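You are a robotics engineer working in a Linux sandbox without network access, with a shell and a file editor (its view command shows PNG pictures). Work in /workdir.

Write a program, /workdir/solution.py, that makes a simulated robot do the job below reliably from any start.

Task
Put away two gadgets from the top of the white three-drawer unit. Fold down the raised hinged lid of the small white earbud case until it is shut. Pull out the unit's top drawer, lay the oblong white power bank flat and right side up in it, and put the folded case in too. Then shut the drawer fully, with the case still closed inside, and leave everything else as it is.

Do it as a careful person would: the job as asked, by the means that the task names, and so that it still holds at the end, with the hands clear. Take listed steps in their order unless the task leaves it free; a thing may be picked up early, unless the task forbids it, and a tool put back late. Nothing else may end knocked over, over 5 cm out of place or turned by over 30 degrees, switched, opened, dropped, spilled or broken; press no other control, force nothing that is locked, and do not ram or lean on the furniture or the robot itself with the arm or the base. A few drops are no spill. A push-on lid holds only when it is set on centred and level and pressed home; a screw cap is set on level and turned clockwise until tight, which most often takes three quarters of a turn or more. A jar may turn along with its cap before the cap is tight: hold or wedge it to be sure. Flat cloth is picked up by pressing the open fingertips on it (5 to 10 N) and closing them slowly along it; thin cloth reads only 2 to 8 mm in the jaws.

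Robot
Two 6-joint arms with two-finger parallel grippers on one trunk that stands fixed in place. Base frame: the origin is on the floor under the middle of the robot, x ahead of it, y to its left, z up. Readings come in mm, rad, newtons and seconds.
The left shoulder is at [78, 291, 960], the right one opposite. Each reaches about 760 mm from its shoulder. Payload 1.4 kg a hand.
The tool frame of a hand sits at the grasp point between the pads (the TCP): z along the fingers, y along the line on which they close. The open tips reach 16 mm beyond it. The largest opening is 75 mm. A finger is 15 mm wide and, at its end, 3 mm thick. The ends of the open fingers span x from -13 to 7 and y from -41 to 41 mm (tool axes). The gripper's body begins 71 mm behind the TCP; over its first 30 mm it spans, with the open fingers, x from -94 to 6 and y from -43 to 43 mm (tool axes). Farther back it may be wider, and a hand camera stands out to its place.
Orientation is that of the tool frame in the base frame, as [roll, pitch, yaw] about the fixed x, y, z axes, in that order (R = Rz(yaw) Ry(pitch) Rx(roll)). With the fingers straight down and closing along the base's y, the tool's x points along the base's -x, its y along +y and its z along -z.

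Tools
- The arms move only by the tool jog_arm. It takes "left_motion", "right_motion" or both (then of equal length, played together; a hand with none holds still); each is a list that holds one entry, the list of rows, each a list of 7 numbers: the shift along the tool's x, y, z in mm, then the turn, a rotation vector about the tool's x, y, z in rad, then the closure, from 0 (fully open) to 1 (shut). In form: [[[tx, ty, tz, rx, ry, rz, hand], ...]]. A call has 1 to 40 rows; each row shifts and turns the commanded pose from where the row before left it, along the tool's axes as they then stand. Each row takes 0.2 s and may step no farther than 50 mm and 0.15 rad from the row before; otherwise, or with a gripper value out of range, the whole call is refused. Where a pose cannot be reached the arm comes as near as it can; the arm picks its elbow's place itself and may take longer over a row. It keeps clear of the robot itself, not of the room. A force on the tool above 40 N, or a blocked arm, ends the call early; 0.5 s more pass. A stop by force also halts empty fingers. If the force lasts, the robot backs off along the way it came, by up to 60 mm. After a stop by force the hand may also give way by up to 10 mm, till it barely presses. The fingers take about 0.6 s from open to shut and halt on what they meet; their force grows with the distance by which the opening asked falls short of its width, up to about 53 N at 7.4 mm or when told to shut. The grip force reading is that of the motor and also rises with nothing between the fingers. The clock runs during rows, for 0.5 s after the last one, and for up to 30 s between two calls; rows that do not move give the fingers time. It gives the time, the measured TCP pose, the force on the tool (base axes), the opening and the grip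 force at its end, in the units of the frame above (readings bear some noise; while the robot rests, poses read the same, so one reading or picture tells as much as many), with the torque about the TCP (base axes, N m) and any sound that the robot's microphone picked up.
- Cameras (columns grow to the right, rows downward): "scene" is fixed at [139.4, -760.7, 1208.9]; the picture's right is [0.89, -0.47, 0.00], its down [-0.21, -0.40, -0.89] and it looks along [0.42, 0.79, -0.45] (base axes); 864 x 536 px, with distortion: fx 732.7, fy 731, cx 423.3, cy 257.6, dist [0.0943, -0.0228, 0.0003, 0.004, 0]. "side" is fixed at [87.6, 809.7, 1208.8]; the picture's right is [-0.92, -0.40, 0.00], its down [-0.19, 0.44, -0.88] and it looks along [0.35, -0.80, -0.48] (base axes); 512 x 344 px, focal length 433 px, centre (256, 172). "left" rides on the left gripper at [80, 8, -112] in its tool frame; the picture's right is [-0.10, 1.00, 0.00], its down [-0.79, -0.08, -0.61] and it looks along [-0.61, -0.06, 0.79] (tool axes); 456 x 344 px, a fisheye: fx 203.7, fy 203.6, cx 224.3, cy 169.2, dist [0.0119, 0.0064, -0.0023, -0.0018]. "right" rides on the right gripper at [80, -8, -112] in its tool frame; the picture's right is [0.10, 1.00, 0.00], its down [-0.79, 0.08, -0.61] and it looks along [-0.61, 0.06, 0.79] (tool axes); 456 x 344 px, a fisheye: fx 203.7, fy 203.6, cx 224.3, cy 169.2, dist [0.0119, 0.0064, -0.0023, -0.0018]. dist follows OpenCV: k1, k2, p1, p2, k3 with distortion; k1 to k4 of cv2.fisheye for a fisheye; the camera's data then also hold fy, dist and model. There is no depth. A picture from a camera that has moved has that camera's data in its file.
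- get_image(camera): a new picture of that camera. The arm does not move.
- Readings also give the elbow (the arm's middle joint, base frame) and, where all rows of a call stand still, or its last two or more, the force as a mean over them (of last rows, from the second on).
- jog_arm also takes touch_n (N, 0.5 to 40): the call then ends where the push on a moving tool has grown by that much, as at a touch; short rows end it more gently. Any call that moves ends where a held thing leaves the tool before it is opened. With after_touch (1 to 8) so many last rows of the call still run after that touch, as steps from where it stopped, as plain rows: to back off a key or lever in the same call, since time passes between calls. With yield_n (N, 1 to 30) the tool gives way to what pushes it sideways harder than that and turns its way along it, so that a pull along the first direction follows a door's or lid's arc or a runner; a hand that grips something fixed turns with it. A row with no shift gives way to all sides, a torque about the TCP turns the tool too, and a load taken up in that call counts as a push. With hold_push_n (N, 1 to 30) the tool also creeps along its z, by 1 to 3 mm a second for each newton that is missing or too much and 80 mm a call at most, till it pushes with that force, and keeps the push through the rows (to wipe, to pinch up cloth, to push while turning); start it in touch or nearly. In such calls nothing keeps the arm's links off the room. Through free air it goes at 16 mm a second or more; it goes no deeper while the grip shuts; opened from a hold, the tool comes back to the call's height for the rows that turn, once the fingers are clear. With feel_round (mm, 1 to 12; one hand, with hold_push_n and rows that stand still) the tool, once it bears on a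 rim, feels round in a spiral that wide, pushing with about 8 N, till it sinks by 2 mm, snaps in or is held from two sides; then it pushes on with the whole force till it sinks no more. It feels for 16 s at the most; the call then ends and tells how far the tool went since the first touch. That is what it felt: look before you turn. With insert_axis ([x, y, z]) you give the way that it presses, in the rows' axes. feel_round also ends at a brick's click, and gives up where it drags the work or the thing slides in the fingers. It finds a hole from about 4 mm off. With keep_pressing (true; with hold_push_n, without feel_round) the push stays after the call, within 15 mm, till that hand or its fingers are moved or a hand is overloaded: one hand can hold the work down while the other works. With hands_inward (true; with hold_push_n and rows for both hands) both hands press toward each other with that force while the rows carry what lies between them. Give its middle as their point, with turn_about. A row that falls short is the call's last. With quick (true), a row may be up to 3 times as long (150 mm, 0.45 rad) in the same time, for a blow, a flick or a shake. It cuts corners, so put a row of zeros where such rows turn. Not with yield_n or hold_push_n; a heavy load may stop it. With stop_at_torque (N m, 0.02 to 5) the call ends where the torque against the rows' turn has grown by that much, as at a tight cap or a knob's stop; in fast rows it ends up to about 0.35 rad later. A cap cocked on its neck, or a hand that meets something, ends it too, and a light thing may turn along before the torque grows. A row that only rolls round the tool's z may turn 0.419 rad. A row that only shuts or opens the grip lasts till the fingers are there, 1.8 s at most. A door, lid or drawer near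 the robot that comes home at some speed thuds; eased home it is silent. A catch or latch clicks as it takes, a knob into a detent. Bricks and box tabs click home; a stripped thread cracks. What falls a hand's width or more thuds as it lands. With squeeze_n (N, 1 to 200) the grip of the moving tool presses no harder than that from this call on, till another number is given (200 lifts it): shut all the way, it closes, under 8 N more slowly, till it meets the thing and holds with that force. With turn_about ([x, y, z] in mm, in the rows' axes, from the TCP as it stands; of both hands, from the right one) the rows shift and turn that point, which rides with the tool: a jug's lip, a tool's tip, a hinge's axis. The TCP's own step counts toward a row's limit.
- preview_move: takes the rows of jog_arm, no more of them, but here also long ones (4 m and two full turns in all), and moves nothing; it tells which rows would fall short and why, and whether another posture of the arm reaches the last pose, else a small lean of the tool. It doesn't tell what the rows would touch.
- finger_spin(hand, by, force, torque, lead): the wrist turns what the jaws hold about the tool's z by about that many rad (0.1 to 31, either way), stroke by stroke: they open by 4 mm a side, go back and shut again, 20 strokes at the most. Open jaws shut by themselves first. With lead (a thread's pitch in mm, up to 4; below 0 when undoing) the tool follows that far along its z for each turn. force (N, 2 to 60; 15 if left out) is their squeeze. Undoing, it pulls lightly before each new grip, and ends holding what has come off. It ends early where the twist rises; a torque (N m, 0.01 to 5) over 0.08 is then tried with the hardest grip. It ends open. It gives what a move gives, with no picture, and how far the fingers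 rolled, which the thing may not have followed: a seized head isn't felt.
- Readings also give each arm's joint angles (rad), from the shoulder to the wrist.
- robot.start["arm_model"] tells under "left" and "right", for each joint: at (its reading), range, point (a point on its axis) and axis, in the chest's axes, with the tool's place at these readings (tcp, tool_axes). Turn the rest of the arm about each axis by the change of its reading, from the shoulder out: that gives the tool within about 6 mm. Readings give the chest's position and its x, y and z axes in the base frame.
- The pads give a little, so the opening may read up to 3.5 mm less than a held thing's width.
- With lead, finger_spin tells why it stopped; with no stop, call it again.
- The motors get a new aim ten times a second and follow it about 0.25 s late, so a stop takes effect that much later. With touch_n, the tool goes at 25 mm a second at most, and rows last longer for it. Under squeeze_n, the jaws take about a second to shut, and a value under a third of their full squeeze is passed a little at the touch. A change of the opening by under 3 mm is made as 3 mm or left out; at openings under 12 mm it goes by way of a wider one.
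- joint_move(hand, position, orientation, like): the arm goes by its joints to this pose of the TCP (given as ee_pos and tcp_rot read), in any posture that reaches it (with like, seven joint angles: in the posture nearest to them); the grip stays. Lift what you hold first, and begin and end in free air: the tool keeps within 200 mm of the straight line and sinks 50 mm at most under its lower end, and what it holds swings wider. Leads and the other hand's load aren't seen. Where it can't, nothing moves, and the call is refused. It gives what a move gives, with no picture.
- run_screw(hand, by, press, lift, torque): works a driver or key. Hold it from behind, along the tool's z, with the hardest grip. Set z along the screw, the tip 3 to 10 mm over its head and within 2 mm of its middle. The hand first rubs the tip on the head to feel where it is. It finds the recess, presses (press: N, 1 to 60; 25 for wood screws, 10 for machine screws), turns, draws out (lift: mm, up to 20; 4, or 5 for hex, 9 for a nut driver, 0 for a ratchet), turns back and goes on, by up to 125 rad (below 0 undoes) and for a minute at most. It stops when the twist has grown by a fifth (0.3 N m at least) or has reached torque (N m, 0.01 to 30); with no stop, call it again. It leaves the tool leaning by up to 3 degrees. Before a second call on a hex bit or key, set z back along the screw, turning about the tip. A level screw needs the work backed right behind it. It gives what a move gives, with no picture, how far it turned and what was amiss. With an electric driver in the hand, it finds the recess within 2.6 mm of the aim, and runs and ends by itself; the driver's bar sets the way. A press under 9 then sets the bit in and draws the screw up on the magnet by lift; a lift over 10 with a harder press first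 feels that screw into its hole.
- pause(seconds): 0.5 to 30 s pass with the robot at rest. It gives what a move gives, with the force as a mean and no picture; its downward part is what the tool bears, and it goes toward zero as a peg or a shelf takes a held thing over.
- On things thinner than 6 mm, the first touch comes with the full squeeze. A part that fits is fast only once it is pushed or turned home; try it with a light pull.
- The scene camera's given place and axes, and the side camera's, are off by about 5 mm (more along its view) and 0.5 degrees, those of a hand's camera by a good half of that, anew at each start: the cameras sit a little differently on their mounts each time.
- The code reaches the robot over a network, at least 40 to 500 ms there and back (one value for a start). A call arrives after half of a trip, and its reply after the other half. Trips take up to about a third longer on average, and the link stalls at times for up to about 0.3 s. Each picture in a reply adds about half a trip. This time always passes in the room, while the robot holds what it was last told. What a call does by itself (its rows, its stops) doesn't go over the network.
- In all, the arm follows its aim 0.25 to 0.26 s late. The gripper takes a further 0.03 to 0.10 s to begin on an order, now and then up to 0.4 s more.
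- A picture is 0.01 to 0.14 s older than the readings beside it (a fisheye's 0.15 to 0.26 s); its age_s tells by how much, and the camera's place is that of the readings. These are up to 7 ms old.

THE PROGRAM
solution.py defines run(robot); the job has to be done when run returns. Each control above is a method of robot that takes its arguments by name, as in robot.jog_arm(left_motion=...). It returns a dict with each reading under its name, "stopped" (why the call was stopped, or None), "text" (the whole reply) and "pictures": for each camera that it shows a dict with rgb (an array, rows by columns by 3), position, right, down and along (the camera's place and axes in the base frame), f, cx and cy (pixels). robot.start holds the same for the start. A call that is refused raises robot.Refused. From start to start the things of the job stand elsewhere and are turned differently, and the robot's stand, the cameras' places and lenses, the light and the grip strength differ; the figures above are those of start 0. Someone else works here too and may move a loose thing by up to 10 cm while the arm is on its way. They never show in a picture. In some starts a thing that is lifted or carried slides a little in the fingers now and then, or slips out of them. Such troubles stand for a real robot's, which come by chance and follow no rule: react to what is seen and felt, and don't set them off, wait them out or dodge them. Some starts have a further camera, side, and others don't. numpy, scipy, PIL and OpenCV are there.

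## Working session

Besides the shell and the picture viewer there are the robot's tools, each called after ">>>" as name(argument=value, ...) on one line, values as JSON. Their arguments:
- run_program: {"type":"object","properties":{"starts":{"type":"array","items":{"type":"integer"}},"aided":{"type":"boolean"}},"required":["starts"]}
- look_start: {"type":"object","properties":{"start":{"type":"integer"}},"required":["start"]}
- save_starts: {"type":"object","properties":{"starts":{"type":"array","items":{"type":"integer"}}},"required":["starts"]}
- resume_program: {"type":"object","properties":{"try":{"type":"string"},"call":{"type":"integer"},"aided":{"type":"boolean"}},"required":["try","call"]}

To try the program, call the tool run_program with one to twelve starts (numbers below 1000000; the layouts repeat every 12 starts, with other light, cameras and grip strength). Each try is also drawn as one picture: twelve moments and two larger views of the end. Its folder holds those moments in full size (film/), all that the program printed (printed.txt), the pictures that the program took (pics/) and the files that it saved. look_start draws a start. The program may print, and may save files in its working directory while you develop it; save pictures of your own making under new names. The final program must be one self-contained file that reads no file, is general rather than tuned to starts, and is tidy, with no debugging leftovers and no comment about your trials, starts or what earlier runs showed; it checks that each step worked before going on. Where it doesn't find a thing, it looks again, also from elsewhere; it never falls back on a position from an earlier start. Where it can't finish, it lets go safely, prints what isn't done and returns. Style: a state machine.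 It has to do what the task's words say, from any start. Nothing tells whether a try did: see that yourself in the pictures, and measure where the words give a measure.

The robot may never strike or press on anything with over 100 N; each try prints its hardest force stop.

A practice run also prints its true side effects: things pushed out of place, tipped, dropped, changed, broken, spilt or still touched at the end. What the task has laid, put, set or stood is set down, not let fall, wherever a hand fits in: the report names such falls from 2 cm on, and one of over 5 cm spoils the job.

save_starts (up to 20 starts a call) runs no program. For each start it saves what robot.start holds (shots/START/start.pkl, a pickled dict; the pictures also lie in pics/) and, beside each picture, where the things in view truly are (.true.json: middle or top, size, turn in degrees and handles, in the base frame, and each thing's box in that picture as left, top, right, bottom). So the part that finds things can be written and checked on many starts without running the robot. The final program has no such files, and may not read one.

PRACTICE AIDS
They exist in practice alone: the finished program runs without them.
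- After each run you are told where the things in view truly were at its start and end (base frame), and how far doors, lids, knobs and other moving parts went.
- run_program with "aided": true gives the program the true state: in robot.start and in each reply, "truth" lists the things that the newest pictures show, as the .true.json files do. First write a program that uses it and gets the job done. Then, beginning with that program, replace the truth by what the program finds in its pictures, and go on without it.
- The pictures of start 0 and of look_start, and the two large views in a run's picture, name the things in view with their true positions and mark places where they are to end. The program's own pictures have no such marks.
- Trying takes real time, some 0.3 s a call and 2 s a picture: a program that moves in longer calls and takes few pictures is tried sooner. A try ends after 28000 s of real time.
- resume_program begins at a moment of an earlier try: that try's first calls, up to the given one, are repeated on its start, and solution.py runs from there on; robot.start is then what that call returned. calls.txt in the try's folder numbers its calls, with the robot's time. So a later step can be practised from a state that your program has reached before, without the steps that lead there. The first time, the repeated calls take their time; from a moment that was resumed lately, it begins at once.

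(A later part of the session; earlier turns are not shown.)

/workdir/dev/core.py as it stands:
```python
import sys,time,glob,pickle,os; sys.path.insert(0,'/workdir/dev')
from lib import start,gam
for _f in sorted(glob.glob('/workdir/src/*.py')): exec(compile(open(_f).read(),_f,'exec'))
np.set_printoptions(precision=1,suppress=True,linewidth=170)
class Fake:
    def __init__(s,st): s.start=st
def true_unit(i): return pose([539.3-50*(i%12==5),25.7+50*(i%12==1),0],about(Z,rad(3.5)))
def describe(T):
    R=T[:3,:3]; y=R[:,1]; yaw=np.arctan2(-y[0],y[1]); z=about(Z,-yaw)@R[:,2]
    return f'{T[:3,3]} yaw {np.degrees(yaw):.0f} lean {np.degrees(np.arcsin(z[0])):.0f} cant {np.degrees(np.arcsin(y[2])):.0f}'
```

>>> run_program(starts=[35,36,38,39,40,41,42,43,44,45,46,49], aided=true)

```text
start 35: the program ran to its end; ended at 333 s after 156 calls; force stops 0; side effects: none; picture: runs/021_start35/film.png
truly, at the start (base frame, mm): earbud case lid middle [619.0, -40.0, 741.0], turned to 100.0 degrees (shut 0.0, open 100.0); white unit top drawer middle [625.0, 31.0, 531.0], slid to 12.0 (shut 0.0, open 240.0); white power bank middle [600.0, 80.0, 707.0], turned -90.0 degrees; white unit top drawer top [688.0, 35.0, 464.0], turned -87.0 degrees; earbud case middle [590.0, -40.0, 709.0], turned -90.0 degrees; microphone arm lower link middle [671.0, -211.0, 990.0], turned to -0.0 degrees (shut -10.0, open 25.0); microphone arm swivel middle [665.0, -209.0, 788.0], turned to 0.0 degrees (shut -50.0, open 35.0); microphone cable middle [362.0, -268.0, 1264.0]; white gaming headset middle [735.0, -99.0, 783.0], turned -90.0 degrees; microphone cable to the interface middle [772.0, -243.0, 758.0]
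truly, at the end (base frame, mm): earbud case lid middle [665.0, 53.0, 485.0], turned to -0.0 degrees (shut 0.0, open 100.0); white unit top drawer middle [637.0, 32.0, 531.0], slid to -0.0 (shut 0.0, open 240.0); white power bank middle [664.0, -60.0, 471.0], turned -72.0 degrees; white unit top drawer top [700.0, 36.0, 464.0], turned -87.0 degrees; earbud case middle [665.0, 53.0, 473.0], turned -11.0 degrees; microphone cable middle [362.0, -268.0, 1264.0]; microphone arm swivel middle [665.0, -209.0, 788.0], turned to 0.0 degrees (shut -50.0, open 35.0); microphone arm lower link middle [671.0, -211.0, 990.0], turned to -0.0 degrees (shut -10.0, open 25.0); headphone plug middle [734.0, -426.0, 765.0], turned -88.0 degrees
truly, parts that move: earbud case lid turns from 0 (shut) to 100 (open) degrees: 100 at the start, -0 to 100 on the way, -0 at the end; white unit top drawer slides from 0 (shut) to 240 (open) mm: 12 at the start, -0 to 206 on the way, -0 at the end; microphone arm lower link turns from -10 (shut) to 25 (open) degrees: -0 at the start, -0 to -0 on the way, -0 at the end; microphone arm swivel turns from -50 (shut) to 35 (open) degrees: 0 at the start, 0 to 0 on the way, 0 at the end; audio interface monitor knob turns from 0 (shut) to 270 (open) degrees: 180 at the start, 180 to 180 on the way, 180 at the end; audio interface gain knob turns from 0 (shut) to 270 (open) degrees: 0 at the start, 0 to 0 on the way, 0 at the end; white unit middle drawer slides from 0 (shut) to 240 (open) mm: 0 at the start, 0 to 0 on the way, 0 at the end; white unit bottom drawer slides from 0 (shut) to 240 (open) mm: 0 at the start, 0 to 0 on the way, 0 at the end

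start 36: the program ran to its end; ended at 339 s after 165 calls; force stops 0; side effects: none; picture: runs/021_start36/film.png
truly, at the start (base frame, mm): earbud case lid middle [619.0, -40.0, 741.0], turned to 100.0 degrees (shut 0.0, open 100.0); white unit top drawer middle [625.0, 31.0, 531.0], slid to 12.0 (shut 0.0, open 240.0); white power bank middle [600.0, 80.0, 707.0], turned -90.0 degrees; white unit top drawer top [688.0, 35.0, 464.0], turned -87.0 degrees; earbud case middle [590.0, -40.0, 709.0], turned -90.0 degrees; microphone cable middle [362.0, -268.0, 1264.0]; microphone arm lower link middle [671.0, -211.0, 990.0], turned to -0.0 degrees (shut -10.0, open 25.0); microphone arm swivel middle [665.0, -209.0, 788.0], turned to 0.0 degrees (shut -50.0, open 35.0)
truly, at the end (base frame, mm): earbud case lid middle [653.0, 71.0, 485.0], turned to -0.0 degrees (shut 0.0, open 100.0); white unit top drawer middle [637.0, 32.0, 531.0], slid to -0.0 (shut 0.0, open 240.0); white power bank middle [655.0, -61.0, 471.0], turned -73.0 degrees; white unit top drawer top [700.0, 36.0, 464.0], turned -87.0 degrees; earbud case middle [653.0, 71.0, 473.0], turned -11.0 degrees; microphone cable middle [362.0, -268.0, 1264.0]; microphone arm swivel middle [665.0, -209.0, 788.0], turned to 0.0 degrees (shut -50.0, open 35.0); microphone arm lower link middle [671.0, -211.0, 990.0], turned to -0.0 degrees (shut -10.0, open 25.0); headphone plug middle [734.0, -426.0, 765.0], turned -88.0 degrees
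truly, parts that move: earbud case lid turns from 0 (shut) to 100 (open) degrees: 100 at the start, -0 to 100 on the way, -0 at the end; white unit top drawer slides from 0 (shut) to 240 (open) mm: 12 at the start, -0 to 214.3 on the way, -0 at the end; microphone arm lower link turns from -10 (shut) to 25 (open) degrees: -0 at the start, -0 to -0 on the way, -0 at the end; microphone arm swivel turns from -50 (shut) to 35 (open) degrees: 0 at the start, 0 to 0 on the way, 0 at the end; audio interface monitor knob turns from 0 (shut) to 270 (open) degrees: 180 at the start, 180 to 180 on the way, 180 at the end; audio interface gain knob turns from 0 (shut) to 270 (open) degrees: 0 at the start, 0 to 0 on the way, 0 at the end; white unit middle drawer slides from 0 (shut) to 240 (open) mm: 0 at the start, 0 to 0 on the way, 0 at the end; white unit bottom drawer slides from 0 (shut) to 240 (open) mm: 0 at the start, 0 to 0 on the way, 0 at the end

start 38: the program ran to its end; ended at 311 s after 161 calls; force stops 0; side effects: none; picture: runs/021_start38/film.png
truly, at the start (base frame, mm): earbud case lid middle [619.0, -40.0, 741.0], turned to 100.0 degrees (shut 0.0, open 100.0); white unit top drawer middle [625.0, 31.0, 531.0], slid to 12.0 (shut 0.0, open 240.0); white power bank middle [600.0, 80.0, 707.0], turned -90.0 degrees; white unit top drawer top [688.0, 35.0, 464.0], turned -87.0 degrees; earbud case middle [590.0, -40.0, 709.0], turned -90.0 degrees; microphone cable middle [362.0, -268.0, 1264.0]; microphone arm lower link middle [671.0, -211.0, 990.0], turned to -0.0 degrees (shut -10.0, open 25.0); microphone arm swivel middle [665.0, -209.0, 788.0], turned to 0.0 degrees (shut -50.0, open 35.0); headset cable middle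 [768.0, 83.0, 705.0]
truly, at the end (base frame, mm): earbud case lid middle [658.0, 73.0, 485.0], turned to -0.0 degrees (shut 0.0, open 100.0); white unit top drawer middle [637.0, 32.0, 531.0], slid to -0.0 (shut 0.0, open 240.0); white power bank middle [662.0, -57.0, 471.0], turned -73.0 degrees; white unit top drawer top [700.0, 36.0, 464.0], turned -87.0 degrees; earbud case middle [658.0, 73.0, 473.0], turned -11.0 degrees; microphone cable middle [362.0, -268.0, 1264.0]; microphone arm lower link middle [671.0, -211.0, 990.0], turned to -0.0 degrees (shut -10.0, open 25.0); microphone arm swivel middle [665.0, -209.0, 788.0], turned to 0.0 degrees (shut -50.0, open 35.0); headphone plug middle [734.0, -426.0, 765.0], turned -88.0 degrees
truly, parts that move: earbud case lid turns from 0 (shut) to 100 (open) degrees: 100 at the start, -0 to 100 on the way, -0 at the end; white unit top drawer slides from 0 (shut) to 240 (open) mm: 12 at the start, -0 to 205.6 on the way, -0 at the end; microphone arm lower link turns from -10 (shut) to 25 (open) degrees: -0 at the start, -0 to -0 on the way, -0 at the end; microphone arm swivel turns from -50 (shut) to 35 (open) degrees: 0 at the start, 0 to 0 on the way, 0 at the end; audio interface dim key slides from 0 (shut) to 2 (open) mm: -0 at the start, -0 to -0 on the way, -0 at the end; audio interface low cut key slides from 0 (shut) to 2 (open) mm: -0 at the start, -0 to -0 on the way, -0 at the end; audio interface mute key slides from 0 (shut) to 2 (open) mm: -0 at the start, -0 to -0 on the way, -0 at the end; audio interface phantom key slides from 0 (shut) to 2 (open) mm: -0 at the start, -0 to -0 on the way, -0 at the end

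start 39: the program ran to its end; ended at 358 s after 156 calls; force stops 0; side effects: none; picture: runs/021_start39/film.png
truly, at the start (base frame, mm): earbud case lid middle [619.0, -40.0, 741.0], turned to 100.0 degrees (shut 0.0, open 100.0); white unit top drawer middle [625.0, 31.0, 531.0], slid to 12.0 (shut 0.0, open 240.0); white power bank middle [600.0, 80.0, 707.0], turned -90.0 degrees; white unit top drawer top [688.0, 35.0, 464.0], turned -87.0 degrees; earbud case middle [590.0, -40.0, 709.0], turned -90.0 degrees; microphone arm lower link middle [671.0, -211.0, 990.0], turned to -0.0 degrees (shut -10.0, open 25.0); microphone arm swivel middle [665.0, -209.0, 788.0], turned to 0.0 degrees (shut -50.0, open 35.0)
truly, at the end (base frame, mm): earbud case lid middle [670.0, 58.0, 485.0], turned to -0.0 degrees (shut 0.0, open 100.0); white unit top drawer middle [637.0, 32.0, 531.0], slid to -0.0 (shut 0.0, open 240.0); white unit top drawer top [700.0, 36.0, 464.0], turned -87.0 degrees; earbud case middle [670.0, 58.0, 473.0], turned -11.0 degrees; microphone arm swivel middle [665.0, -209.0, 788.0], turned to 0.0 degrees (shut -50.0, open 35.0); microphone arm lower link middle [671.0, -211.0, 990.0], turned to -0.0 degrees (shut -10.0, open 25.0); headphone plug middle [734.0, -426.0, 765.0], turned -88.0 degrees
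truly, parts that move: earbud case lid turns from 0 (shut) to 100 (open) degrees: 100 at the start, -0 to 100 on the way, -0 at the end; white unit top drawer slides from 0 (shut) to 240 (open) mm: 12 at the start, -0 to 213.4 on the way, -0 at the end; microphone arm lower link turns from -10 (shut) to 25 (open) degrees: -0 at the start, -0 to -0 on the way, -0 at the end; microphone arm swivel turns from -50 (shut) to 35 (open) degrees: 0 at the start, 0 to 0 on the way, 0 at the end; audio interface mute key slides from 0 (shut) to 2 (open) mm: -0 at the start, -0 to -0 on the way, -0 at the end; audio interface mono key slides from 0 (shut) to 2 (open) mm: -0 at the start, -0 to -0 on the way, -0 at the end; audio interface monitor knob turns from 0 (shut) to 270 (open) degrees: 180 at the start, 180 to 180 on the way, 180 at the end; audio interface gain knob turns from 0 (shut) to 270 (open) degrees: 0 at the start, 0 to 0 on the way, 0 at the end

start 40: the program ran to its end; ended at 314 s after 157 calls; force stops 0; side effects: none; picture: runs/021_start40/film.png
truly, at the start (base frame, mm): earbud case lid middle [619.0, -40.0, 741.0], turned to 100.0 degrees (shut 0.0, open 100.0); white unit top drawer middle [625.0, 31.0, 531.0], slid to 12.0 (shut 0.0, open 240.0); white power bank middle [600.0, 80.0, 707.0], turned -90.0 degrees; white unit top drawer top [688.0, 35.0, 464.0], turned -87.0 degrees; earbud case middle [590.0, -40.0, 709.0], turned -90.0 degrees; microphone arm lower link middle [671.0, -211.0, 990.0], turned to -0.0 degrees (shut -10.0, open 25.0); microphone arm swivel middle [665.0, -209.0, 788.0], turned to 0.0 degrees (shut -50.0, open 35.0)
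truly, at the end (base frame, mm): earbud case lid middle [655.0, 54.0, 485.0], turned to -0.0 degrees (shut 0.0, open 100.0); white unit top drawer middle [637.0, 32.0, 531.0], slid to -0.0 (shut 0.0, open 240.0); white unit top drawer top [700.0, 36.0, 464.0], turned -87.0 degrees; earbud case middle [655.0, 54.0, 473.0], turned -11.0 degrees; microphone arm swivel middle [665.0, -209.0, 788.0], turned to 0.0 degrees (shut -50.0, open 35.0); microphone arm lower link middle [671.0, -211.0, 990.0], turned to -0.0 degrees (shut -10.0, open 25.0); headphone plug middle [734.0, -426.0, 765.0], turned -88.0 degrees
truly, parts that move: earbud case lid turns from 0 (shut) to 100 (open) degrees: 100 at the start, -0 to 100 on the way, -0 at the end; white unit top drawer slides from 0 (shut) to 240 (open) mm: 12 at the start, -0 to 214 on the way, -0 at the end; microphone arm lower link turns from -10 (shut) to 25 (open) degrees: -0 at the start, -0 to -0 on the way, -0 at the end; microphone arm swivel turns from -50 (shut) to 35 (open) degrees: 0 at the start, 0 to 0 on the way, 0 at the end; audio interface dim key slides from 0 (shut) to 2 (open) mm: -0 at the start, -0 to -0 on the way, -0 at the end; audio interface low cut key slides from 0 (shut) to 2 (open) mm: -0 at the start, -0 to -0 on the way, -0 at the end; audio interface mute key slides from 0 (shut) to 2 (open) mm: -0 at the start, -0 to -0 on the way, -0 at the end; audio interface phantom key slides from 0 (shut) to 2 (open) mm: -0 at the start, -0 to -0 on the way, -0 at the end

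start 41: the program ran to its end; ended at 429 s after 201 calls; force stops 0; side effects: none; picture: runs/021_start41/film.png
truly, at the start (base frame, mm): earbud case lid middle [569.0, -40.0, 741.0], turned to 100.0 degrees (shut 0.0, open 100.0); white unit top drawer middle [575.0, 31.0, 531.0], slid to 12.0 (shut 0.0, open 240.0); white power bank middle [550.0, 80.0, 707.0], turned -90.0 degrees; earbud case middle [540.0, -40.0, 709.0], turned -90.0 degrees; microphone arm swivel middle [615.0, -209.0, 788.0], turned to -0.1 degrees (shut -50.0, open 35.0); microphone arm lower link middle [630.0, -210.0, 990.0], turned to 2.4 degrees (shut -10.0, open 25.0); white gaming headset middle [685.0, -99.0, 783.0], turned -90.0 degrees; microphone cable to the interface middle [722.0, -243.0, 758.0]; headset cable middle [718.0, 83.0, 705.0]; headphone plug middle [684.0, -426.0, 765.0], turned -88.0 degrees
truly, at the end (base frame, mm): earbud case lid middle [607.0, 55.0, 485.0], turned to -0.0 degrees (shut 0.0, open 100.0); white unit top drawer middle [587.0, 32.0, 531.0], slid to -0.0 (shut 0.0, open 240.0); white power bank middle [612.0, -67.0, 471.0], turned -87.0 degrees; white unit top drawer top [650.0, 36.0, 464.0], turned -87.0 degrees; earbud case middle [607.0, 55.0, 473.0], turned -12.0 degrees; microphone arm swivel middle [615.0, -209.0, 788.0], turned to -0.1 degrees (shut -50.0, open 35.0); microphone arm lower link middle [630.0, -210.0, 990.0], turned to 2.4 degrees (shut -10.0, open 25.0); headphone plug middle [684.0, -426.0, 765.0], turned -88.0 degrees; audio interface monitor knob middle [734.0, -406.0, 797.0], turned to 180.0 degrees (shut 0.0, open 270.0); microphone cable to the interface middle [722.0, -243.0,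 758.0]
truly, parts that move: earbud case lid turns from 0 (shut) to 100 (open) degrees: 100 at the start, -0 to 100 on the way, -0 at the end; white unit top drawer slides from 0 (shut) to 240 (open) mm: 12 at the start, -0 to 228.2 on the way, -0 at the end; microphone arm swivel turns from -50 (shut) to 35 (open) degrees: -0.1 at the start, -0.1 to -0.1 on the way, -0.1 at the end; microphone arm lower link turns from -10 (shut) to 25 (open) degrees: 2.4 at the start, 2.4 to 2.4 on the way, 2.4 at the end; audio interface monitor knob turns from 0 (shut) to 270 (open) degrees: 180 at the start, 180 to 180 on the way, 180 at the end; audio interface gain knob turns from 0 (shut) to 270 (open) degrees: 0 at the start, 0 to 0 on the way, 0 at the end; white unit middle drawer slides from 0 (shut) to 240 (open) mm: 0 at the start, 0 to 0 on the way, 0 at the end; audio interface low cut key slides from 0 (shut) to 2 (open) mm: -0 at the start, -0 to -0 on the way, -0 at the end

start 42: the program ran to its end; ended at 346 s after 171 calls; force stops 0; side effects: none; picture: runs/021_start42/film.png
truly, at the start (base frame, mm): earbud case lid middle [619.0, -40.0, 741.0], turned to 100.0 degrees (shut 0.0, open 100.0); white unit top drawer middle [625.0, 31.0, 531.0], slid to 12.0 (shut 0.0, open 240.0); white power bank middle [600.0, 80.0, 707.0], turned -90.0 degrees; white unit top drawer top [688.0, 35.0, 464.0], turned -87.0 degrees; earbud case middle [590.0, -40.0, 709.0], turned -90.0 degrees; microphone cable middle [362.0, -268.0, 1264.0]; microphone arm lower link middle [671.0, -211.0, 990.0], turned to -0.0 degrees (shut -10.0, open 25.0); microphone arm swivel middle [665.0, -209.0, 788.0], turned to 0.0 degrees (shut -50.0, open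 35.0)
truly, at the end (base frame, mm): earbud case lid middle [651.0, 34.0, 485.0], turned to -0.0 degrees (shut 0.0, open 100.0); white unit top drawer middle [637.0, 32.0, 531.0], slid to -0.0 (shut 0.0, open 240.0); white power bank middle [654.0, -63.0, 471.0], turned -72.0 degrees; white unit top drawer top [700.0, 36.0, 464.0], turned -87.0 degrees; earbud case middle [651.0, 34.0, 473.0], turned -161.0 degrees; microphone cable middle [362.0, -268.0, 1264.0]; microphone arm swivel middle [665.0, -209.0, 788.0], turned to 0.0 degrees (shut -50.0, open 35.0); microphone arm lower link middle [671.0, -211.0, 990.0], turned to -0.0 degrees (shut -10.0, open 25.0); headphone plug middle [734.0, -426.0, 765.0], turned -88.0 degrees
truly, parts that move: earbud case lid turns from 0 (shut) to 100 (open) degrees: 100 at the start, -0 to 100 on the way, -0 at the end; white unit top drawer slides from 0 (shut) to 240 (open) mm: 12 at the start, -0 to 214.5 on the way, -0 at the end; microphone arm lower link turns from -10 (shut) to 25 (open) degrees: -0 at the start, -0 to -0 on the way, -0 at the end; microphone arm swivel turns from -50 (shut) to 35 (open) degrees: 0 at the start, 0 to 0 on the way, 0 at the end; audio interface dim key slides from 0 (shut) to 2 (open) mm: -0 at the start, -0 to -0 on the way, -0 at the end; audio interface monitor knob turns from 0 (shut) to 270 (open) degrees: 180 at the start, 180 to 180 on the way, 180 at the end; audio interface gain knob turns from 0 (shut) to 270 (open) degrees: 0 at the start, 0 to 0 on the way, 0 at the end; white unit middle drawer slides from 0 (shut) to 240 (open) mm: 0 at the start, 0 to 0 on the way, 0 at the end
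PICK: the earbud case is not where it was

start 43: the program ran to its end; ended at 360 s after 156 calls; force stops 0; side effects: none; picture: runs/021_start43/film.png
truly, at the start (base frame, mm): earbud case lid middle [619.0, -40.0, 741.0], turned to 100.0 degrees (shut 0.0, open 100.0); white unit top drawer middle [625.0, 31.0, 531.0], slid to 12.0 (shut 0.0, open 240.0); white power bank middle [600.0, 80.0, 707.0], turned -90.0 degrees; white unit top drawer top [688.0, 35.0, 464.0], turned -87.0 degrees; earbud case middle [590.0, -40.0, 709.0], turned -90.0 degrees; microphone arm lower link middle [671.0, -211.0, 990.0], turned to -0.0 degrees (shut -10.0, open 25.0); microphone arm swivel middle [665.0, -209.0, 788.0], turned to 0.0 degrees (shut -50.0, open 35.0); white gaming headset middle [735.0, -99.0, 783.0], turned -90.0 degrees; microphone cable to the interface middle [772.0, -243.0, 758.0]
truly, at the end (base frame, mm): earbud case lid middle [668.0, 57.0, 485.0], turned to -0.0 degrees (shut 0.0, open 100.0); white unit top drawer middle [637.0, 32.0, 531.0], slid to -0.0 (shut 0.0, open 240.0); white power bank middle [650.0, -60.0, 471.0], turned -73.0 degrees; white unit top drawer top [700.0, 36.0, 464.0], turned -87.0 degrees; earbud case middle [668.0, 57.0, 473.0], turned -11.0 degrees; microphone arm swivel middle [665.0, -209.0, 788.0], turned to 0.0 degrees (shut -50.0, open 35.0); microphone arm lower link middle [671.0, -211.0, 990.0], turned to -0.0 degrees (shut -10.0, open 25.0); headphone plug middle [734.0, -426.0, 765.0], turned -88.0 degrees
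truly, parts that move: earbud case lid turns from 0 (shut) to 100 (open) degrees: 100 at the start, -0 to 100 on the way, -0 at the end; white unit top drawer slides from 0 (shut) to 240 (open) mm: 12 at the start, -0 to 212.2 on the way, -0 at the end; microphone arm lower link turns from -10 (shut) to 25 (open) degrees: -0 at the start, -0 to -0 on the way, -0 at the end; microphone arm swivel turns from -50 (shut) to 35 (open) degrees: 0 at the start, 0 to 0 on the way, 0 at the end; audio interface monitor knob turns from 0 (shut) to 270 (open) degrees: 180 at the start, 180 to 180 on the way, 180 at the end; audio interface gain knob turns from 0 (shut) to 270 (open) degrees: 0 at the start, 0 to 0 on the way, 0 at the end; white unit middle drawer slides from 0 (shut) to 240 (open) mm: 0 at the start, 0 to 0 on the way, 0 at the end; white unit bottom drawer slides from 0 (shut) to 240 (open) mm: 0 at the start, 0 to 0 on the way, 0 at the end

start 44: the program ran to its end; ended at 393 s after 159 calls; force stops 0; side effects: none; picture: runs/021_start44/film.png
truly, at the start (base frame, mm): earbud case lid middle [619.0, -40.0, 741.0], turned to 100.0 degrees (shut 0.0, open 100.0); white unit top drawer middle [625.0, 31.0, 531.0], slid to 12.0 (shut 0.0, open 240.0); white power bank middle [600.0, 80.0, 707.0], turned -90.0 degrees; white unit top drawer top [688.0, 35.0, 464.0], turned -87.0 degrees; earbud case middle [590.0, -40.0, 709.0], turned -90.0 degrees; microphone arm lower link middle [671.0, -211.0, 990.0], turned to -0.0 degrees (shut -10.0, open 25.0); microphone arm swivel middle [665.0, -209.0, 788.0], turned to 0.0 degrees (shut -50.0, open 35.0)
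truly, at the end (base frame, mm): earbud case lid middle [666.0, 56.0, 485.0], turned to 0.2 degrees (shut 0.0, open 100.0); white unit top drawer middle [637.0, 32.0, 531.0], slid to -0.0 (shut 0.0, open 240.0); white power bank middle [654.0, -62.0, 471.0], turned -72.0 degrees; white unit top drawer top [700.0, 36.0, 464.0], turned -87.0 degrees; microphone arm swivel middle [665.0, -209.0, 788.0], turned to 0.0 degrees (shut -50.0, open 35.0); microphone arm lower link middle [671.0, -211.0, 990.0], turned to -0.0 degrees (shut -10.0, open 25.0); headphone plug middle [734.0, -426.0, 765.0], turned -88.0 degrees
truly, parts that move: earbud case lid turns from 0 (shut) to 100 (open) degrees: 100 at the start, 0.2 to 100 on the way, 0.2 at the end; white unit top drawer slides from 0 (shut) to 240 (open) mm: 12 at the start, -0 to 210.6 on the way, -0 at the end; microphone arm lower link turns from -10 (shut) to 25 (open) degrees: -0 at the start, -0 to -0 on the way, -0 at the end; microphone arm swivel turns from -50 (shut) to 35 (open) degrees: 0 at the start, 0 to 0 on the way, 0 at the end; audio interface dim key slides from 0 (shut) to 2 (open) mm: -0 at the start, -0 to -0 on the way, -0 at the end; audio interface low cut key slides from 0 (shut) to 2 (open) mm: -0 at the start, -0 to -0 on the way, -0 at the end; audio interface mute key slides from 0 (shut) to 2 (open) mm: -0 at the start, -0 to -0 on the way, -0 at the end; audio interface phantom key slides from 0 (shut) to 2 (open) mm: -0 at the start, -0 to -0 on the way, -0 at the end

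start 45: the program ran to its end; ended at 333 s after 157 calls; force stops 0; side effects: none; picture: runs/021_start45/film.png
truly, at the start (base frame, mm): earbud case lid middle [619.0, -40.0, 741.0], turned to 100.0 degrees (shut 0.0, open 100.0); white unit top drawer middle [625.0, 31.0, 531.0], slid to 12.0 (shut 0.0, open 240.0); white power bank middle [600.0, 80.0, 707.0], turned -90.0 degrees; white unit top drawer top [688.0, 35.0, 464.0], turned -87.0 degrees; earbud case middle [590.0, -40.0, 709.0], turned -90.0 degrees; microphone arm lower link middle [671.0, -211.0, 990.0], turned to -0.0 degrees (shut -10.0, open 25.0); microphone arm swivel middle [665.0, -209.0, 788.0], turned to 0.0 degrees (shut -50.0, open 35.0); microphone cable middle [362.0, -268.0, 1264.0]; white gaming headset middle [735.0, -99.0, 783.0], turned -90.0 degrees; microphone cable to the interface middle [772.0, -243.0, 758.0]
truly, at the end (base frame, mm): earbud case lid middle [657.0, 61.0, 485.0], turned to -0.0 degrees (shut 0.0, open 100.0); white unit top drawer middle [637.0, 32.0, 531.0], slid to -0.0 (shut 0.0, open 240.0); white power bank middle [649.0, -62.0, 471.0], turned -73.0 degrees; white unit top drawer top [700.0, 36.0, 464.0], turned -87.0 degrees; earbud case middle [657.0, 61.0, 473.0], turned -11.0 degrees; microphone cable middle [362.0, -268.0, 1264.0]; microphone arm swivel middle [665.0, -209.0, 788.0], turned to 0.0 degrees (shut -50.0, open 35.0); microphone arm lower link middle [671.0, -211.0, 990.0], turned to -0.0 degrees (shut -10.0, open 25.0); headphone plug middle [734.0, -426.0, 765.0], turned -88.0 degrees
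truly, parts that move: earbud case lid turns from 0 (shut) to 100 (open) degrees: 100 at the start, -0 to 100 on the way, -0 at the end; white unit top drawer slides from 0 (shut) to 240 (open) mm: 12 at the start, -0 to 205.1 on the way, -0 at the end; microphone arm lower link turns from -10 (shut) to 25 (open) degrees: -0 at the start, -0 to -0 on the way, -0 at the end; microphone arm swivel turns from -50 (shut) to 35 (open) degrees: 0 at the start, 0 to 0 on the way, 0 at the end; audio interface monitor knob turns from 0 (shut) to 270 (open) degrees: 180 at the start, 180 to 180 on the way, 180 at the end; audio interface gain knob turns from 0 (shut) to 270 (open) degrees: 0 at the start, 0 to 0 on the way, 0 at the end; white unit middle drawer slides from 0 (shut) to 240 (open) mm: 0 at the start, 0 to 0 on the way, 0 at the end; white unit bottom drawer slides from 0 (shut) to 240 (open) mm: 0 at the start, 0 to 0 on the way, 0 at the end

start 46: the program ran to its end; ended at 406 s after 186 calls; force stops 0; side effects: none; picture: runs/021_start46/film.png
truly, at the start (base frame, mm): earbud case lid middle [619.0, -40.0, 741.0], turned to 100.0 degrees (shut 0.0, open 100.0); white unit top drawer middle [625.0, 31.0, 531.0], slid to 12.0 (shut 0.0, open 240.0); white power bank middle [600.0, 80.0, 707.0], turned -90.0 degrees; white unit top drawer top [688.0, 35.0, 464.0], turned -87.0 degrees; earbud case middle [590.0, -40.0, 709.0], turned -90.0 degrees; microphone arm lower link middle [671.0, -211.0, 990.0], turned to -0.0 degrees (shut -10.0, open 25.0); microphone arm swivel middle [665.0, -209.0, 788.0], turned to 0.0 degrees (shut -50.0, open 35.0)
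truly, at the end (base frame, mm): earbud case lid middle [662.0, 52.0, 485.0], turned to -0.0 degrees (shut 0.0, open 100.0); white unit top drawer middle [637.0, 32.0, 531.0], slid to -0.0 (shut 0.0, open 240.0); white power bank middle [663.0, -54.0, 471.0], turned -74.0 degrees; earbud case middle [662.0, 52.0, 473.0], turned -11.0 degrees; microphone arm lower link middle [671.0, -211.0, 990.0], turned to -0.0 degrees (shut -10.0, open 25.0); microphone arm swivel middle [665.0, -209.0, 788.0], turned to 0.0 degrees (shut -50.0, open 35.0); headphone plug middle [734.0, -426.0, 765.0], turned -88.0 degrees
truly, parts that move: earbud case lid turns from 0 (shut) to 100 (open) degrees: 100 at the start, -0 to 100 on the way, -0 at the end; white unit top drawer slides from 0 (shut) to 240 (open) mm: 12 at the start, 0 to 212 on the way, -0 at the end; microphone arm lower link turns from -10 (shut) to 25 (open) degrees: -0 at the start, -0 to -0 on the way, -0 at the end; microphone arm swivel turns from -50 (shut) to 35 (open) degrees: 0 at the start, 0 to 0 on the way, 0 at the end; audio interface mute key slides from 0 (shut) to 2 (open) mm: -0 at the start, -0 to -0 on the way, -0 at the end; audio interface mono key slides from 0 (shut) to 2 (open) mm: -0 at the start, -0 to -0 on the way, -0 at the end; audio interface pad slides from 0 (shut) to 2 (open) mm: -0 at the start, -0 to -0 on the way, -0 at the end; audio interface monitor knob turns from 0 (shut) to 270 (open) degrees: 180 at the start, 180 to 180 on the way, 180 at the end
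PICK: the power bank is not where it was

start 49: the program ran to its end; ended at 324 s after 161 calls; force stops 0; side effects: none; picture: runs/021_start49/film.png
truly, at the start (base frame, mm): earbud case lid middle [619.0, 10.0, 741.0], turned to 100.0 degrees (shut 0.0, open 100.0); white unit top drawer middle [625.0, 81.0, 531.0], slid to 12.0 (shut 0.0, open 240.0); white power bank middle [600.0, 130.0, 707.0], turned -90.0 degrees; white unit top drawer top [688.0, 85.0, 464.0], turned -86.0 degrees; earbud case middle [590.0, 10.0, 709.0], turned -90.0 degrees; microphone cable middle [362.0, -218.0, 1264.0]; microphone arm lower link middle [671.0, -160.0, 990.0], turned to -0.0 degrees (shut -10.0, open 25.0); microphone arm swivel middle [665.0, -159.0, 788.0], turned to 0.0 degrees (shut -50.0, open 35.0)
truly, at the end (base frame, mm): earbud case lid middle [650.0, 78.0, 485.0], turned to -0.0 degrees (shut 0.0, open 100.0); white unit top drawer middle [637.0, 82.0, 531.0], slid to -0.0 (shut 0.0, open 240.0); white power bank middle [669.0, -38.0, 471.0], turned -71.0 degrees; white unit top drawer top [700.0, 86.0, 464.0], turned -86.0 degrees; earbud case middle [650.0, 78.0, 473.0], turned -162.0 degrees; microphone cable middle [362.0, -218.0, 1264.0]; microphone arm lower link middle [671.0, -160.0, 990.0], turned to -0.0 degrees (shut -10.0, open 25.0); microphone arm swivel middle [665.0, -159.0, 788.0], turned to 0.0 degrees (shut -50.0, open 35.0); headphone plug middle [734.0, -376.0, 765.0], turned -88.0 degrees
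truly, parts that move: earbud case lid turns from 0 (shut) to 100 (open) degrees: 100 at the start, -0 to 100 on the way, -0 at the end; white unit top drawer slides from 0 (shut) to 240 (open) mm: 12 at the start, -0 to 205.7 on the way, -0 at the end; microphone arm lower link turns from -10 (shut) to 25 (open) degrees: -0 at the start, -0 to -0 on the way, -0 at the end; microphone arm swivel turns from -50 (shut) to 35 (open) degrees: 0 at the start, 0 to 0 on the way, 0 at the end; audio interface dim key slides from 0 (shut) to 2 (open) mm: -0 at the start, -0 to -0 on the way, -0 at the end; audio interface low cut key slides from 0 (shut) to 2 (open) mm: -0 at the start, -0 to -0 on the way, -0 at the end; audio interface mute key slides from 0 (shut) to 2 (open) mm: -0 at the start, -0 to -0 on the way, -0 at the end; audio interface phantom key slides from 0 (shut) to 2 (open) mm: -0 at the start, -0 to -0 on the way, -0 at the end
```

```bash
cd /workdir; for s in 39 40 44; do echo == $s; grep -E "seen|UNSEEN|>>>|!!|^[A-Z]" runs/021_start$s/log.txt | tail -14; done; ls runs/021_start39; cat runs/021_start44/log.txt | head -40
```

```text
== 39
LAY #65 t=159.8
SURVEY #82 t=194.0
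   seen bank 44/0 [-100.5  -98.4  463.5] 15 0 true [-100.3  -98.   464. ] 16 0 
   seen case 56/0 [ 44.7 -70.2 701. ] -4 0 true [ 44.7 -69.8 700. ] -4 0 -0.0
PICK #87 t=198.9
   seen case 21/0 [ 46.4 -70.2 699.6] -4 0 true [ 44.7 -69.8 700. ] -4 0 -0.0
   seen case 19/5 [ 43.7 -70.3 700.6] -4 0 true [ 44.7 -69.8 700. ] -4 0 -0.0
LAY #99 t=234.2
SURVEY #116 t=269.4
   seen bank 51/0 [-100.8  -96.4  464.2] 15 0 true [-100.3  -98.   464. ] 16 0 
   seen case 62/12 [-80.1  24.6 464.6] 76 0 true [-79.8  24.  464. ] 76 0 -0.0
SHUT_DRAWER #122 t=276.1
SURVEY #150 t=340.3
FINISH #154 t=350.3
== 40
LAY #65 t=139.1
SURVEY #83 t=169.5
   seen bank 61/1 [-102.9  -98.3  463.8] 15 0 true [-102.2  -96.9  464. ] 14 0 
   seen case 42/0 [ 45.6 -71.1 700.6] -3 0 true [ 45.8 -68.8 700. ] -4 0 -0.0
PICK #88 t=174.0
   seen case 21/0 [ 46.  -70.  699.7] -4 0 true [ 45.8 -68.8 700. ] -4 0 -0.0
   seen case 19/0 [ 44.  -69.6 700.7] -4 0 true [ 45.8 -68.8 700. ] -4 0 -0.0
LAY #100 t=203.8
SURVEY #118 t=235.7
   seen bank 39/1 [-103.1  -95.9  463.1] 14 0 true [-103.2  -96.8  464. ] 14 0 
   seen case 46/2 [-96.7  20.9 464.7] 76 0 true [-96.  21. 464.] 76 0 0.0
SHUT_DRAWER #123 t=240.6
SURVEY #151 t=297.7
FINISH #155 t=306.6
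== 44
LAY #65 t=172.3
SURVEY #82 t=208.9
   seen bank 43/1 [-101.3  -95.1  463.5] 14 0 true [-101.1  -94.9  464. ] 14 0 
   seen case 39/5 [ 47.7 -71.2 700.7] -4 0 true [ 45.8 -68.8 700. ] -4 0 1.7
PICK #87 t=214.2
   seen case 21/1 [ 46.4 -69.  699.8] -4 0 true [ 45.8 -68.8 700. ] -4 0 1.7
   seen case 20/2 [ 44.4 -69.2 700.9] -4 0 true [ 45.8 -68.8 700. ] -4 0 1.7
LAY #101 t=257.1
SURVEY #119 t=297.0
   seen bank 44/0 [-101.8  -93.5  463.9] 14 0 true [-101.1  -94.9  464. ] 14 0 
   seen case 49/7 [-81.9  22.8 464.3] 76 0 true [-81.9  22.1 464. ] 76 0 1.0
SHUT_DRAWER #124 t=302.8
SURVEY #153 t=374.0
FINISH #157 t=384.7
calls.txt
film
film.png
log.pkl
log.txt
pics
printed.txt
solution.py
FIND_UNIT #0 t=0
   !! 1 5.0 thud None
SURVEY #2 t=8.8
 look#5 right share 0.80 n 434 d [ 2.6 -5.5 -1.1] [-0.2  0.3  0.2] slide 12.2 true 12.0
   seen bank 32/3 [ 63.5  49.1 700.1] -4 0 true [ 64.1  50.3 700. ] -4 0 
   seen case 44/8 [ 46.7 -68.9 699.2] -5 96 true [ 46.8 -68.9 700. ] -4 0 100.0
FOLD_LID #7 t=13.4
  plan right [ 82.  -71.8 768.9] yaw -5 lean 45 cant -0
 look#10 right share 0.76 n 49 d [-0.6  3.1 -0.8] [-0.5  0.2 -0.1] slide 12.2 true 12.0
   seen case 20/0 [ 46.5 -68.9 699.8] -5 105 true [ 46.8 -68.9 700. ] -4 0 100.0
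 look#14 right share 0.74 n 47 d [0.3 1.1 0.9] [-0.1 -0.1 -0. ] slide 12.2 true 12.0
   seen case 9/0 [ 40.8 -68.  700.5] -3 101 true [ 46.8 -68.9 700. ] -4 0 100.0
  entered #15 t=44.4 miss [0.  0.3 1.5] F [-6.6, -5.5, 2.4] op 18.2 q3 0.93
SURVEY #18 t=53.6
 look#22 right share 0.90 n 219 d [ 1.  -0.5 -0.6] [ 0.2 -0.2  0.3] slide 12.3 true 12.0
   seen bank 27/5 [ 64.   50.2 699.7] -3 0 true [ 64.1  50.3 700. ] -4 0 
   seen case 52/3 [ 46.8 -68.8 701. ] -4 0 true [ 45.8 -68.8 700. ] -4 0 1.7
OPEN_DRAWER #24 t=59.9
  plan left [-47.9  10.  584.6] yaw -90 lean 0 cant 20 -> [-255.6   10.   584.6] yaw -90 lean -5 cant 15 220
 look#30 left share 0.88 n 234 d [ 1.6 -3.5  0.5] [ 0.1 -0.9  0.8] slide 12.1 true 12.0
 look#34 left share 0.76 n 139 d [1.8 4.6 0.5] [ 0.4  0.3 -0.1] slide 12.0 true 12.0
 look#38 left share 0.74 n 136 d [-0.4 -0.  -0.8] [ 0.  -0.   0.1] slide 12.2 true 12.0
  entered #39 t=111.0 miss [-1.8 -0.   0.1] F [-3.3, 2.7, 2.4] op 24.1 q3 1.01
  gripped #40 t=113.4 [-42.9  14.6 571.2] F [-1.2, 0.6, 2.9] op 9.9 q3 1.00
  pressed False #43 t=123.2 [-246.    13.3  573.1] F [3.7, -0.9, -1.0] op 9.8 q3 1.64
 look#49 left share 0.93 n 74 d [ 0.7  2.7 -2. ] [-0.2  0.3 -0.4] slide 212.3 true 210.1
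SURVEY #49 t=132.3
 look#54 left share 0.84 n 97 d [-0.7 -2.2  4.7] [ 0.3 -0.9  0.3] slide 209.8 true 210.1
   seen bank 16/0 [ 63.8  50.1 699.7] -4 0 true [ 64.1  50.3 700. ] -4 0 
   seen case 36/2 [ 48.  -71.4 700.5] -5 0 true [ 45.8 -68.8 700. ] -4 0 1.7
PICK #56 t=143.7
  plan left [ 61.8  53.8 717.5] yaw -76 lean 40 cant -0 -> [-105.9  -96.3  481.8] yaw -75 lean 40 cant 0
 look#59 left share 0.81 n 80 d [ 0.8 -1.1  1.7] [-0.4  0.2 -0.2] slide 209.8 true 210.1
   seen bank 25/0 [ 63.8  48.8 699.4] -4 0 true [ 64.1  50.3 700. ] -4 0 
 look#63 left share 0.80 n 64 d [-0.8 -0.2 -1. ] [ 0.1  0.2 -0. ] slide 209.9 true 210.1
   seen bank 21/0 [ 63.1  47.8 699.8] -4 0 true [ 64.1  50.3 700. ] -4 0 
  entered #64 t=169.7 miss [ 1.1 -2.5  2.3] F [-2.7, 1.1, 1.9] op 62.5 q3 0.87
  gripped #65 t=172.3 [ 64.5  41.9 703.4] F [-6.8, 1.3, 1.5] op 34.6 q3 0.87
LAY #65 t=172.3
 look#68 left share 0.73 n 72 d [ 0.9  0.5 -0.3] [-0.1  0.1 -0.2] slide 209.7 true 210.1
```

```bash
cd /workdir; for d in runs/01[5-9]* runs/02*; do [ -f $d/log.txt ] && echo $d $(awk '/^FOLD_LID/{f=1} f&&/^SURVEY/{g=1} g&&/case/{print $NF; exit}' $d/log.txt) $(grep -A7 -m1 '^FOLD_LID' $d/log.txt | grep 'seen case' | tail -1 | cut -c1-100); done; cat runs/021_start44/calls.txt | sed -n 10,22p | cut -c1-200
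```

```text
runs/015_start15
runs/016_start20
runs/017_start23 -0.0 seen case 15/0 [ 48.1 -69.7 699.5] -5 106 true [ 46.8 -68.9 700. ] -4 0 100.0
runs/017_start24 -0.0 seen case 20/0 [ 45.2 -70. 700.1] -5 109 true [ 46.8 -68.9 700. ] -4 0 100.0
runs/017_start25 -0.0 seen case 20/0 [ 49.6 -68.7 698.9] -1 94 true [ 46.8 -68.9 700. ] -4 0 100.0
runs/017_start26 -0.0 seen case 12/0 [ 47.1 -69.5 700.4] -5 104 true [ 46.8 -68.9 700. ] -4 0 100.0
runs/017_start27 -0.0 seen case 16/0 [ 48.7 -68.6 699.7] -4 106 true [ 46.8 -68.9 700. ] -4 0 100.0
runs/017_start28 -0.0 seen case 18/0 [ 47. -69.8 699.5] -5 105 true [ 46.8 -68.9 700. ] -4 0 100.0
runs/017_start29 -0.0 seen case 26/0 [ 47. -69.3 699.3] -5 105 true [ 46.8 -68.9 700. ] -4 0 100.0
runs/017_start30 -0.0 seen case 14/0 [ 45.4 -69.2 700. ] -5 101 true [ 46.8 -68.9 700. ] -4 0 100.0
runs/017_start31 -0.0 seen case 20/0 [ 44.9 -69.7 700.3] -4 106 true [ 46.8 -68.9 700. ] -4 0 100.0
runs/017_start32 -0.0 seen case 18/0 [ 48.3 -68.7 698.7] -6 97 true [ 46.8 -68.9 700. ] -4 0 100.0
runs/017_start33 -0.0 seen case 20/0 [ 45.2 -70.3 700. ] -4 107 true [ 46.8 -68.9 700. ] -4 0 100.0
runs/017_start34 -0.0 seen case 20/0 [ 47.7 -69.1 699.2] -6 98 true [ 46.8 -68.9 700. ] -4 0 100.0
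runs/019_start30
runs/020_start29 -0.0 seen case 26/0 [ 46.4 -70.1 699.7] -4 105 true [ 46.8 -68.9 700. ] -4 0 100.0
runs/021_start35 -0.0 seen case 19/0 [ 45.8 -69.6 699.6] -4 104 true [ 46.8 -68.9 700. ] -4 0 100.0
runs/021_start36 -0.0 seen case 14/0 [ 44.9 -69.6 700.1] -4 110 true [ 46.8 -68.9 700. ] -4 0 100.0
runs/021_start38 -0.0 seen case 21/0 [ 46.1 -69.7 700. ] -5 103 true [ 46.8 -68.9 700. ] -4 0 100.0
runs/021_start39 -0.0 seen case 18/0 [ 47.1 -69.4 700. ] -4 106 true [ 46.8 -68.9 700. ] -4 0 100.0
runs/021_start40 -0.0 seen case 16/0 [ 45.1 -69.5 699.9] -4 107 true [ 46.8 -68.9 700. ] -4 0 100.0
runs/021_start41 -0.0 seen case 27/0 [ 46.6 -69.7 699.8] -4 104 true [ 46.8 -68.9 700. ] -4 0 100.0
runs/021_start42 -0.0 seen case 14/0 [ 47.6 -69.2 699.1] -6 100 true [ 46.8 -68.9 700. ] -4 0 100.0
runs/021_start43 -0.0 seen case 24/0 [ 46.2 -70.3 699.2] -5 96 true [ 46.8 -68.9 700. ] -4 0 100.0
runs/021_start44 1.7 seen case 9/0 [ 40.8 -68. 700.5] -3 101 true [ 46.8 -68.9 700. ] -4 0 100.0
runs/021_start45 -0.0 seen case 18/0 [ 45. -69.8 700. ] -4 105 true [ 46.8 -68.9 700. ] -4 0 100.0
runs/021_start46 -0.0 seen case 20/0 [ 47.4 -68.9 700.7] -4 106 true [ 46.8 -68.9 700. ] -4 0 100.0
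runs/021_start49 -0.0 seen case 18/0 [ 44.7 -70. 699.9] -3 101 true [ 46.8 -68.9 700. ] -4 0 100.0
10 33.4 s get_image
11 36.3 s jog_arm
12 38.5 s jog_arm
13 40.1 s pause
14 40.7 s get_image
15 44.4 s jog_arm
16 49.5 s jog_arm
17 51.7 s jog_arm
18 53.6 s jog_arm
19 55.4 s jog_arm
20 58.4 s jog_arm
21 59.9 s pause
22 60.4 s get_image
```

```bash
cd /workdir; cat dev/t_log.py; grep -E ">>>|!!|UNSEEN" runs/021_*/log.txt | grep -v "!! 1 " | cut -c1-170; for s in 41 46; do echo == $s; grep -E "^[A-Z]|drag|plan" runs/021_start$s/log.txt; done
```

```text
exec(open('/workdir/dev/core.py').read())
D=pickle.load(open(glob.glob(f'/workdir/runs/{sys.argv[1]}*/log.pkl')[0],'rb')); a,b=int(sys.argv[2]),int(sys.argv[3])
st=D['start']; P=lambda r,h:pose(r[h+'_ee_pos'],Rotation.from_euler('xyz',r[h+'_tcp_rot']).as_matrix())
cmd={h:P(st,h) for h in('left','right')}; arms={h:Arm(Fake(st),h) for h in cmd}
for i,(n,k,r) in enumerate(D['log'],1):
    if n!='jog_arm': continue
    h='left' if 'left_motion' in k else 'right'; rows=k[h+'_motion'][0]
    for w in rows: cmd[h]=cmd[h]@nudge(np.array(w))
    A=arms[h]; A.read(r); q=A.solve(cmd[h][None],A.angles)[0][0]
    if a<=i<=b: print(i,h,r['t'],len(rows),'cmd',cmd[h][:3,3],'lag',P(r,h)[:3,3]-cmd[h][:3,3],'fk-read',A.pose[:3,3]-P(r,h)[:3,3],'q',(A.angles*1000).round(),'qlag',((q-A.angles)*1000).round(),'F',r[h+'_force'],r[h+'_opening'],r['stopped'] or '',[l for l in r['text'].split('\n') if ':' not in l or 'short' in l])
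    if r['stopped']: cmd[h]=P(r,h)
runs/021_start35/log.txt:   !! 16 41.1 thud None
runs/021_start36/log.txt:   UNSEEN bank 6/5 [ 63.9  50.  699.8] -3 0 true [ 64.1  50.3 700. ] -4 0 
runs/021_start36/log.txt:   !! 21 51.1 thud None
runs/021_start36/log.txt:   UNSEEN bank 6/0 [ 64.5  50.5 699.5] -3 0 true [ 64.1  50.3 700. ] -4 0 
runs/021_start36/log.txt:   UNSEEN bank 5/0 [ 64.   50.3 699.7] -3 0 true [ 64.1  50.3 700. ] -4 0 
runs/021_start38/log.txt:   !! 17 42.2 thud None
runs/021_start38/log.txt:   !! 146 283.4 thud None
runs/021_start39/log.txt:   !! 16 46.0 thud None
runs/021_start40/log.txt:   !! 16 39.5 thud None
runs/021_start41/log.txt:   !! 16 43.1 thud None
runs/021_start41/log.txt:   !! 186 398.9 thud None
runs/021_start42/log.txt:   !! 16 39.7 thud None
runs/021_start42/log.txt:   UNSEEN case 0/0 [ 37.1 -73.9 700. ] 6 0 true [ 49.7  -4.  700. ] -2 0 -0.0
runs/021_start42/log.txt:>>> PICK: the earbud case is not where it was
runs/021_start42/log.txt:   UNSEEN case 0/0 [ 48.5 -39.2 700.2] -4 0 true [ 49.7  -4.  700. ] -2 0 -0.0
runs/021_start43/log.txt:   !! 16 43.5 thud None
runs/021_start45/log.txt:   !! 16 42.8 thud None
runs/021_start46/log.txt:   !! 16 45.1 thud None
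runs/021_start46/log.txt:   UNSEEN bank 0/0 [ 49.3  17.5 699.9] -88 0 true [134.9  -3.2 700. ] 2 0 
runs/021_start46/log.txt:>>> PICK: the power bank is not where it was
runs/021_start46/log.txt:   UNSEEN bank 0/0 [ 83.3  15.8 700.1] -2 0 true [134.9  -3.2 700. ] 2 0 
runs/021_start46/log.txt:   !! 171 375.7 thud None
runs/021_start49/log.txt:   !! 23 59.5 thud None
runs/021_start49/log.txt:   !! 145 295.2 thud None
== 41
FIND_UNIT #0 t=0
SURVEY #2 t=8.2
FOLD_LID #7 t=11.7
  plan right [ 85.6 -73.  768.1] yaw -5 lean 35 cant -0
SURVEY #18 t=46.7
OPEN_DRAWER #24 t=51.7
  plan left [-47.4  10.  584.6] yaw -90 lean -10 cant 20 -> [-205.6   10.   584.6] yaw -90 lean -10 cant 15 170
SURVEY #50 t=114.1
OPEN_DRAWER #56 t=122.8
  plan left [-171.3   10.   649.4] yaw -90 lean 0 cant 0 -> [-236.5   10.   649.4] yaw -90 lean 0 cant 0 230.0
SURVEY #75 t=165.1
PICK #81 t=173.4
  plan left [ 63.5  52.6 718.7] yaw -93 lean 30 cant -0 -> [-113.7  -97.8  482.9] yaw -90 lean 30 cant 0
LAY #90 t=199.3
SURVEY #108 t=233.8
PICK #113 t=239.5
  plan right [ 47.6 -69.5 719.7] yaw -4 lean 20 cant 0 -> [-113.6   19.8  483.4] yaw 75 lean 20 cant 0
LAY #125 t=272.1
SURVEY #143 t=307.9
SHUT_DRAWER #148 t=313.1
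  plan left [-232.3   10.   649.4] yaw -90 lean 0 cant 0 -> [-126.5   10.   649.4] yaw -90 lean 0 cant 0 120
SURVEY #168 t=359.6
SHUT_DRAWER #172 t=368.1
  plan left [-168.1   10.   584.6] yaw -90 lean -5 cant 20 -> [-35.6  10.  584.6] yaw -90 lean -5 cant 20 0
SURVEY #195 t=412.2
FINISH #199 t=421.6
== 46
FIND_UNIT #0 t=0
SURVEY #2 t=8.4
FOLD_LID #7 t=12.6
  plan right [ 82.1 -72.  769.2] yaw -5 lean 50 cant 0
SURVEY #18 t=48.7
OPEN_DRAWER #24 t=54.7
  plan right [-47.8  10.  584.6] yaw 90 lean 10 cant -25 -> [-255.6   10.   584.6] yaw 90 lean 0 cant -15 220
SURVEY #44 t=104.7
PICK #50 t=113.9
  plan left [ 62.2  53.9 717.5] yaw -75 lean 40 cant -0 -> [-107.   -96.3  481.8] yaw -75 lean 40 cant 0
RECOVER #64 t=151.5
SURVEY #68 t=158.5
PICK #73 t=163.0
DRAW_NEAR #73 t=163.0
  plan left [ 54.2  23.8 717.4] yaw -83 lean 40 cant -0 -> [-94.5 -96.3 481.8] yaw -75 lean 40 cant 0
  drag left [144.4  -0.9 720.9] yaw -15 lean 50 cant 0 way [-80.1  23.7   0. ] end [55. 20.] 1
SURVEY #83 t=199.9
PICK #88 t=204.2
  plan left [ 54.3  27.6 717.3] yaw -84 lean 40 cant -0 -> [-94.5 -96.3 481.8] yaw -75 lean 40 cant 0
LAY #97 t=225.1
SURVEY #114 t=257.0
PICK #119 t=261.9
  plan right [ 41.3 -68.6 718.6] yaw -4 lean 40 cant 0 -> [-94.2  16.3 481.8] yaw 75 lean 40 cant 0
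LAY #132 t=296.4
SURVEY #149 t=330.5
SHUT_DRAWER #154 t=335.7
  plan right [-246.    10.   584.6] yaw 90 lean 5 cant -15 -> [-35.6  10.  584.6] yaw 90 lean 15 cant -25 0
SURVEY #180 t=388.5
FINISH #184 t=397.0
```

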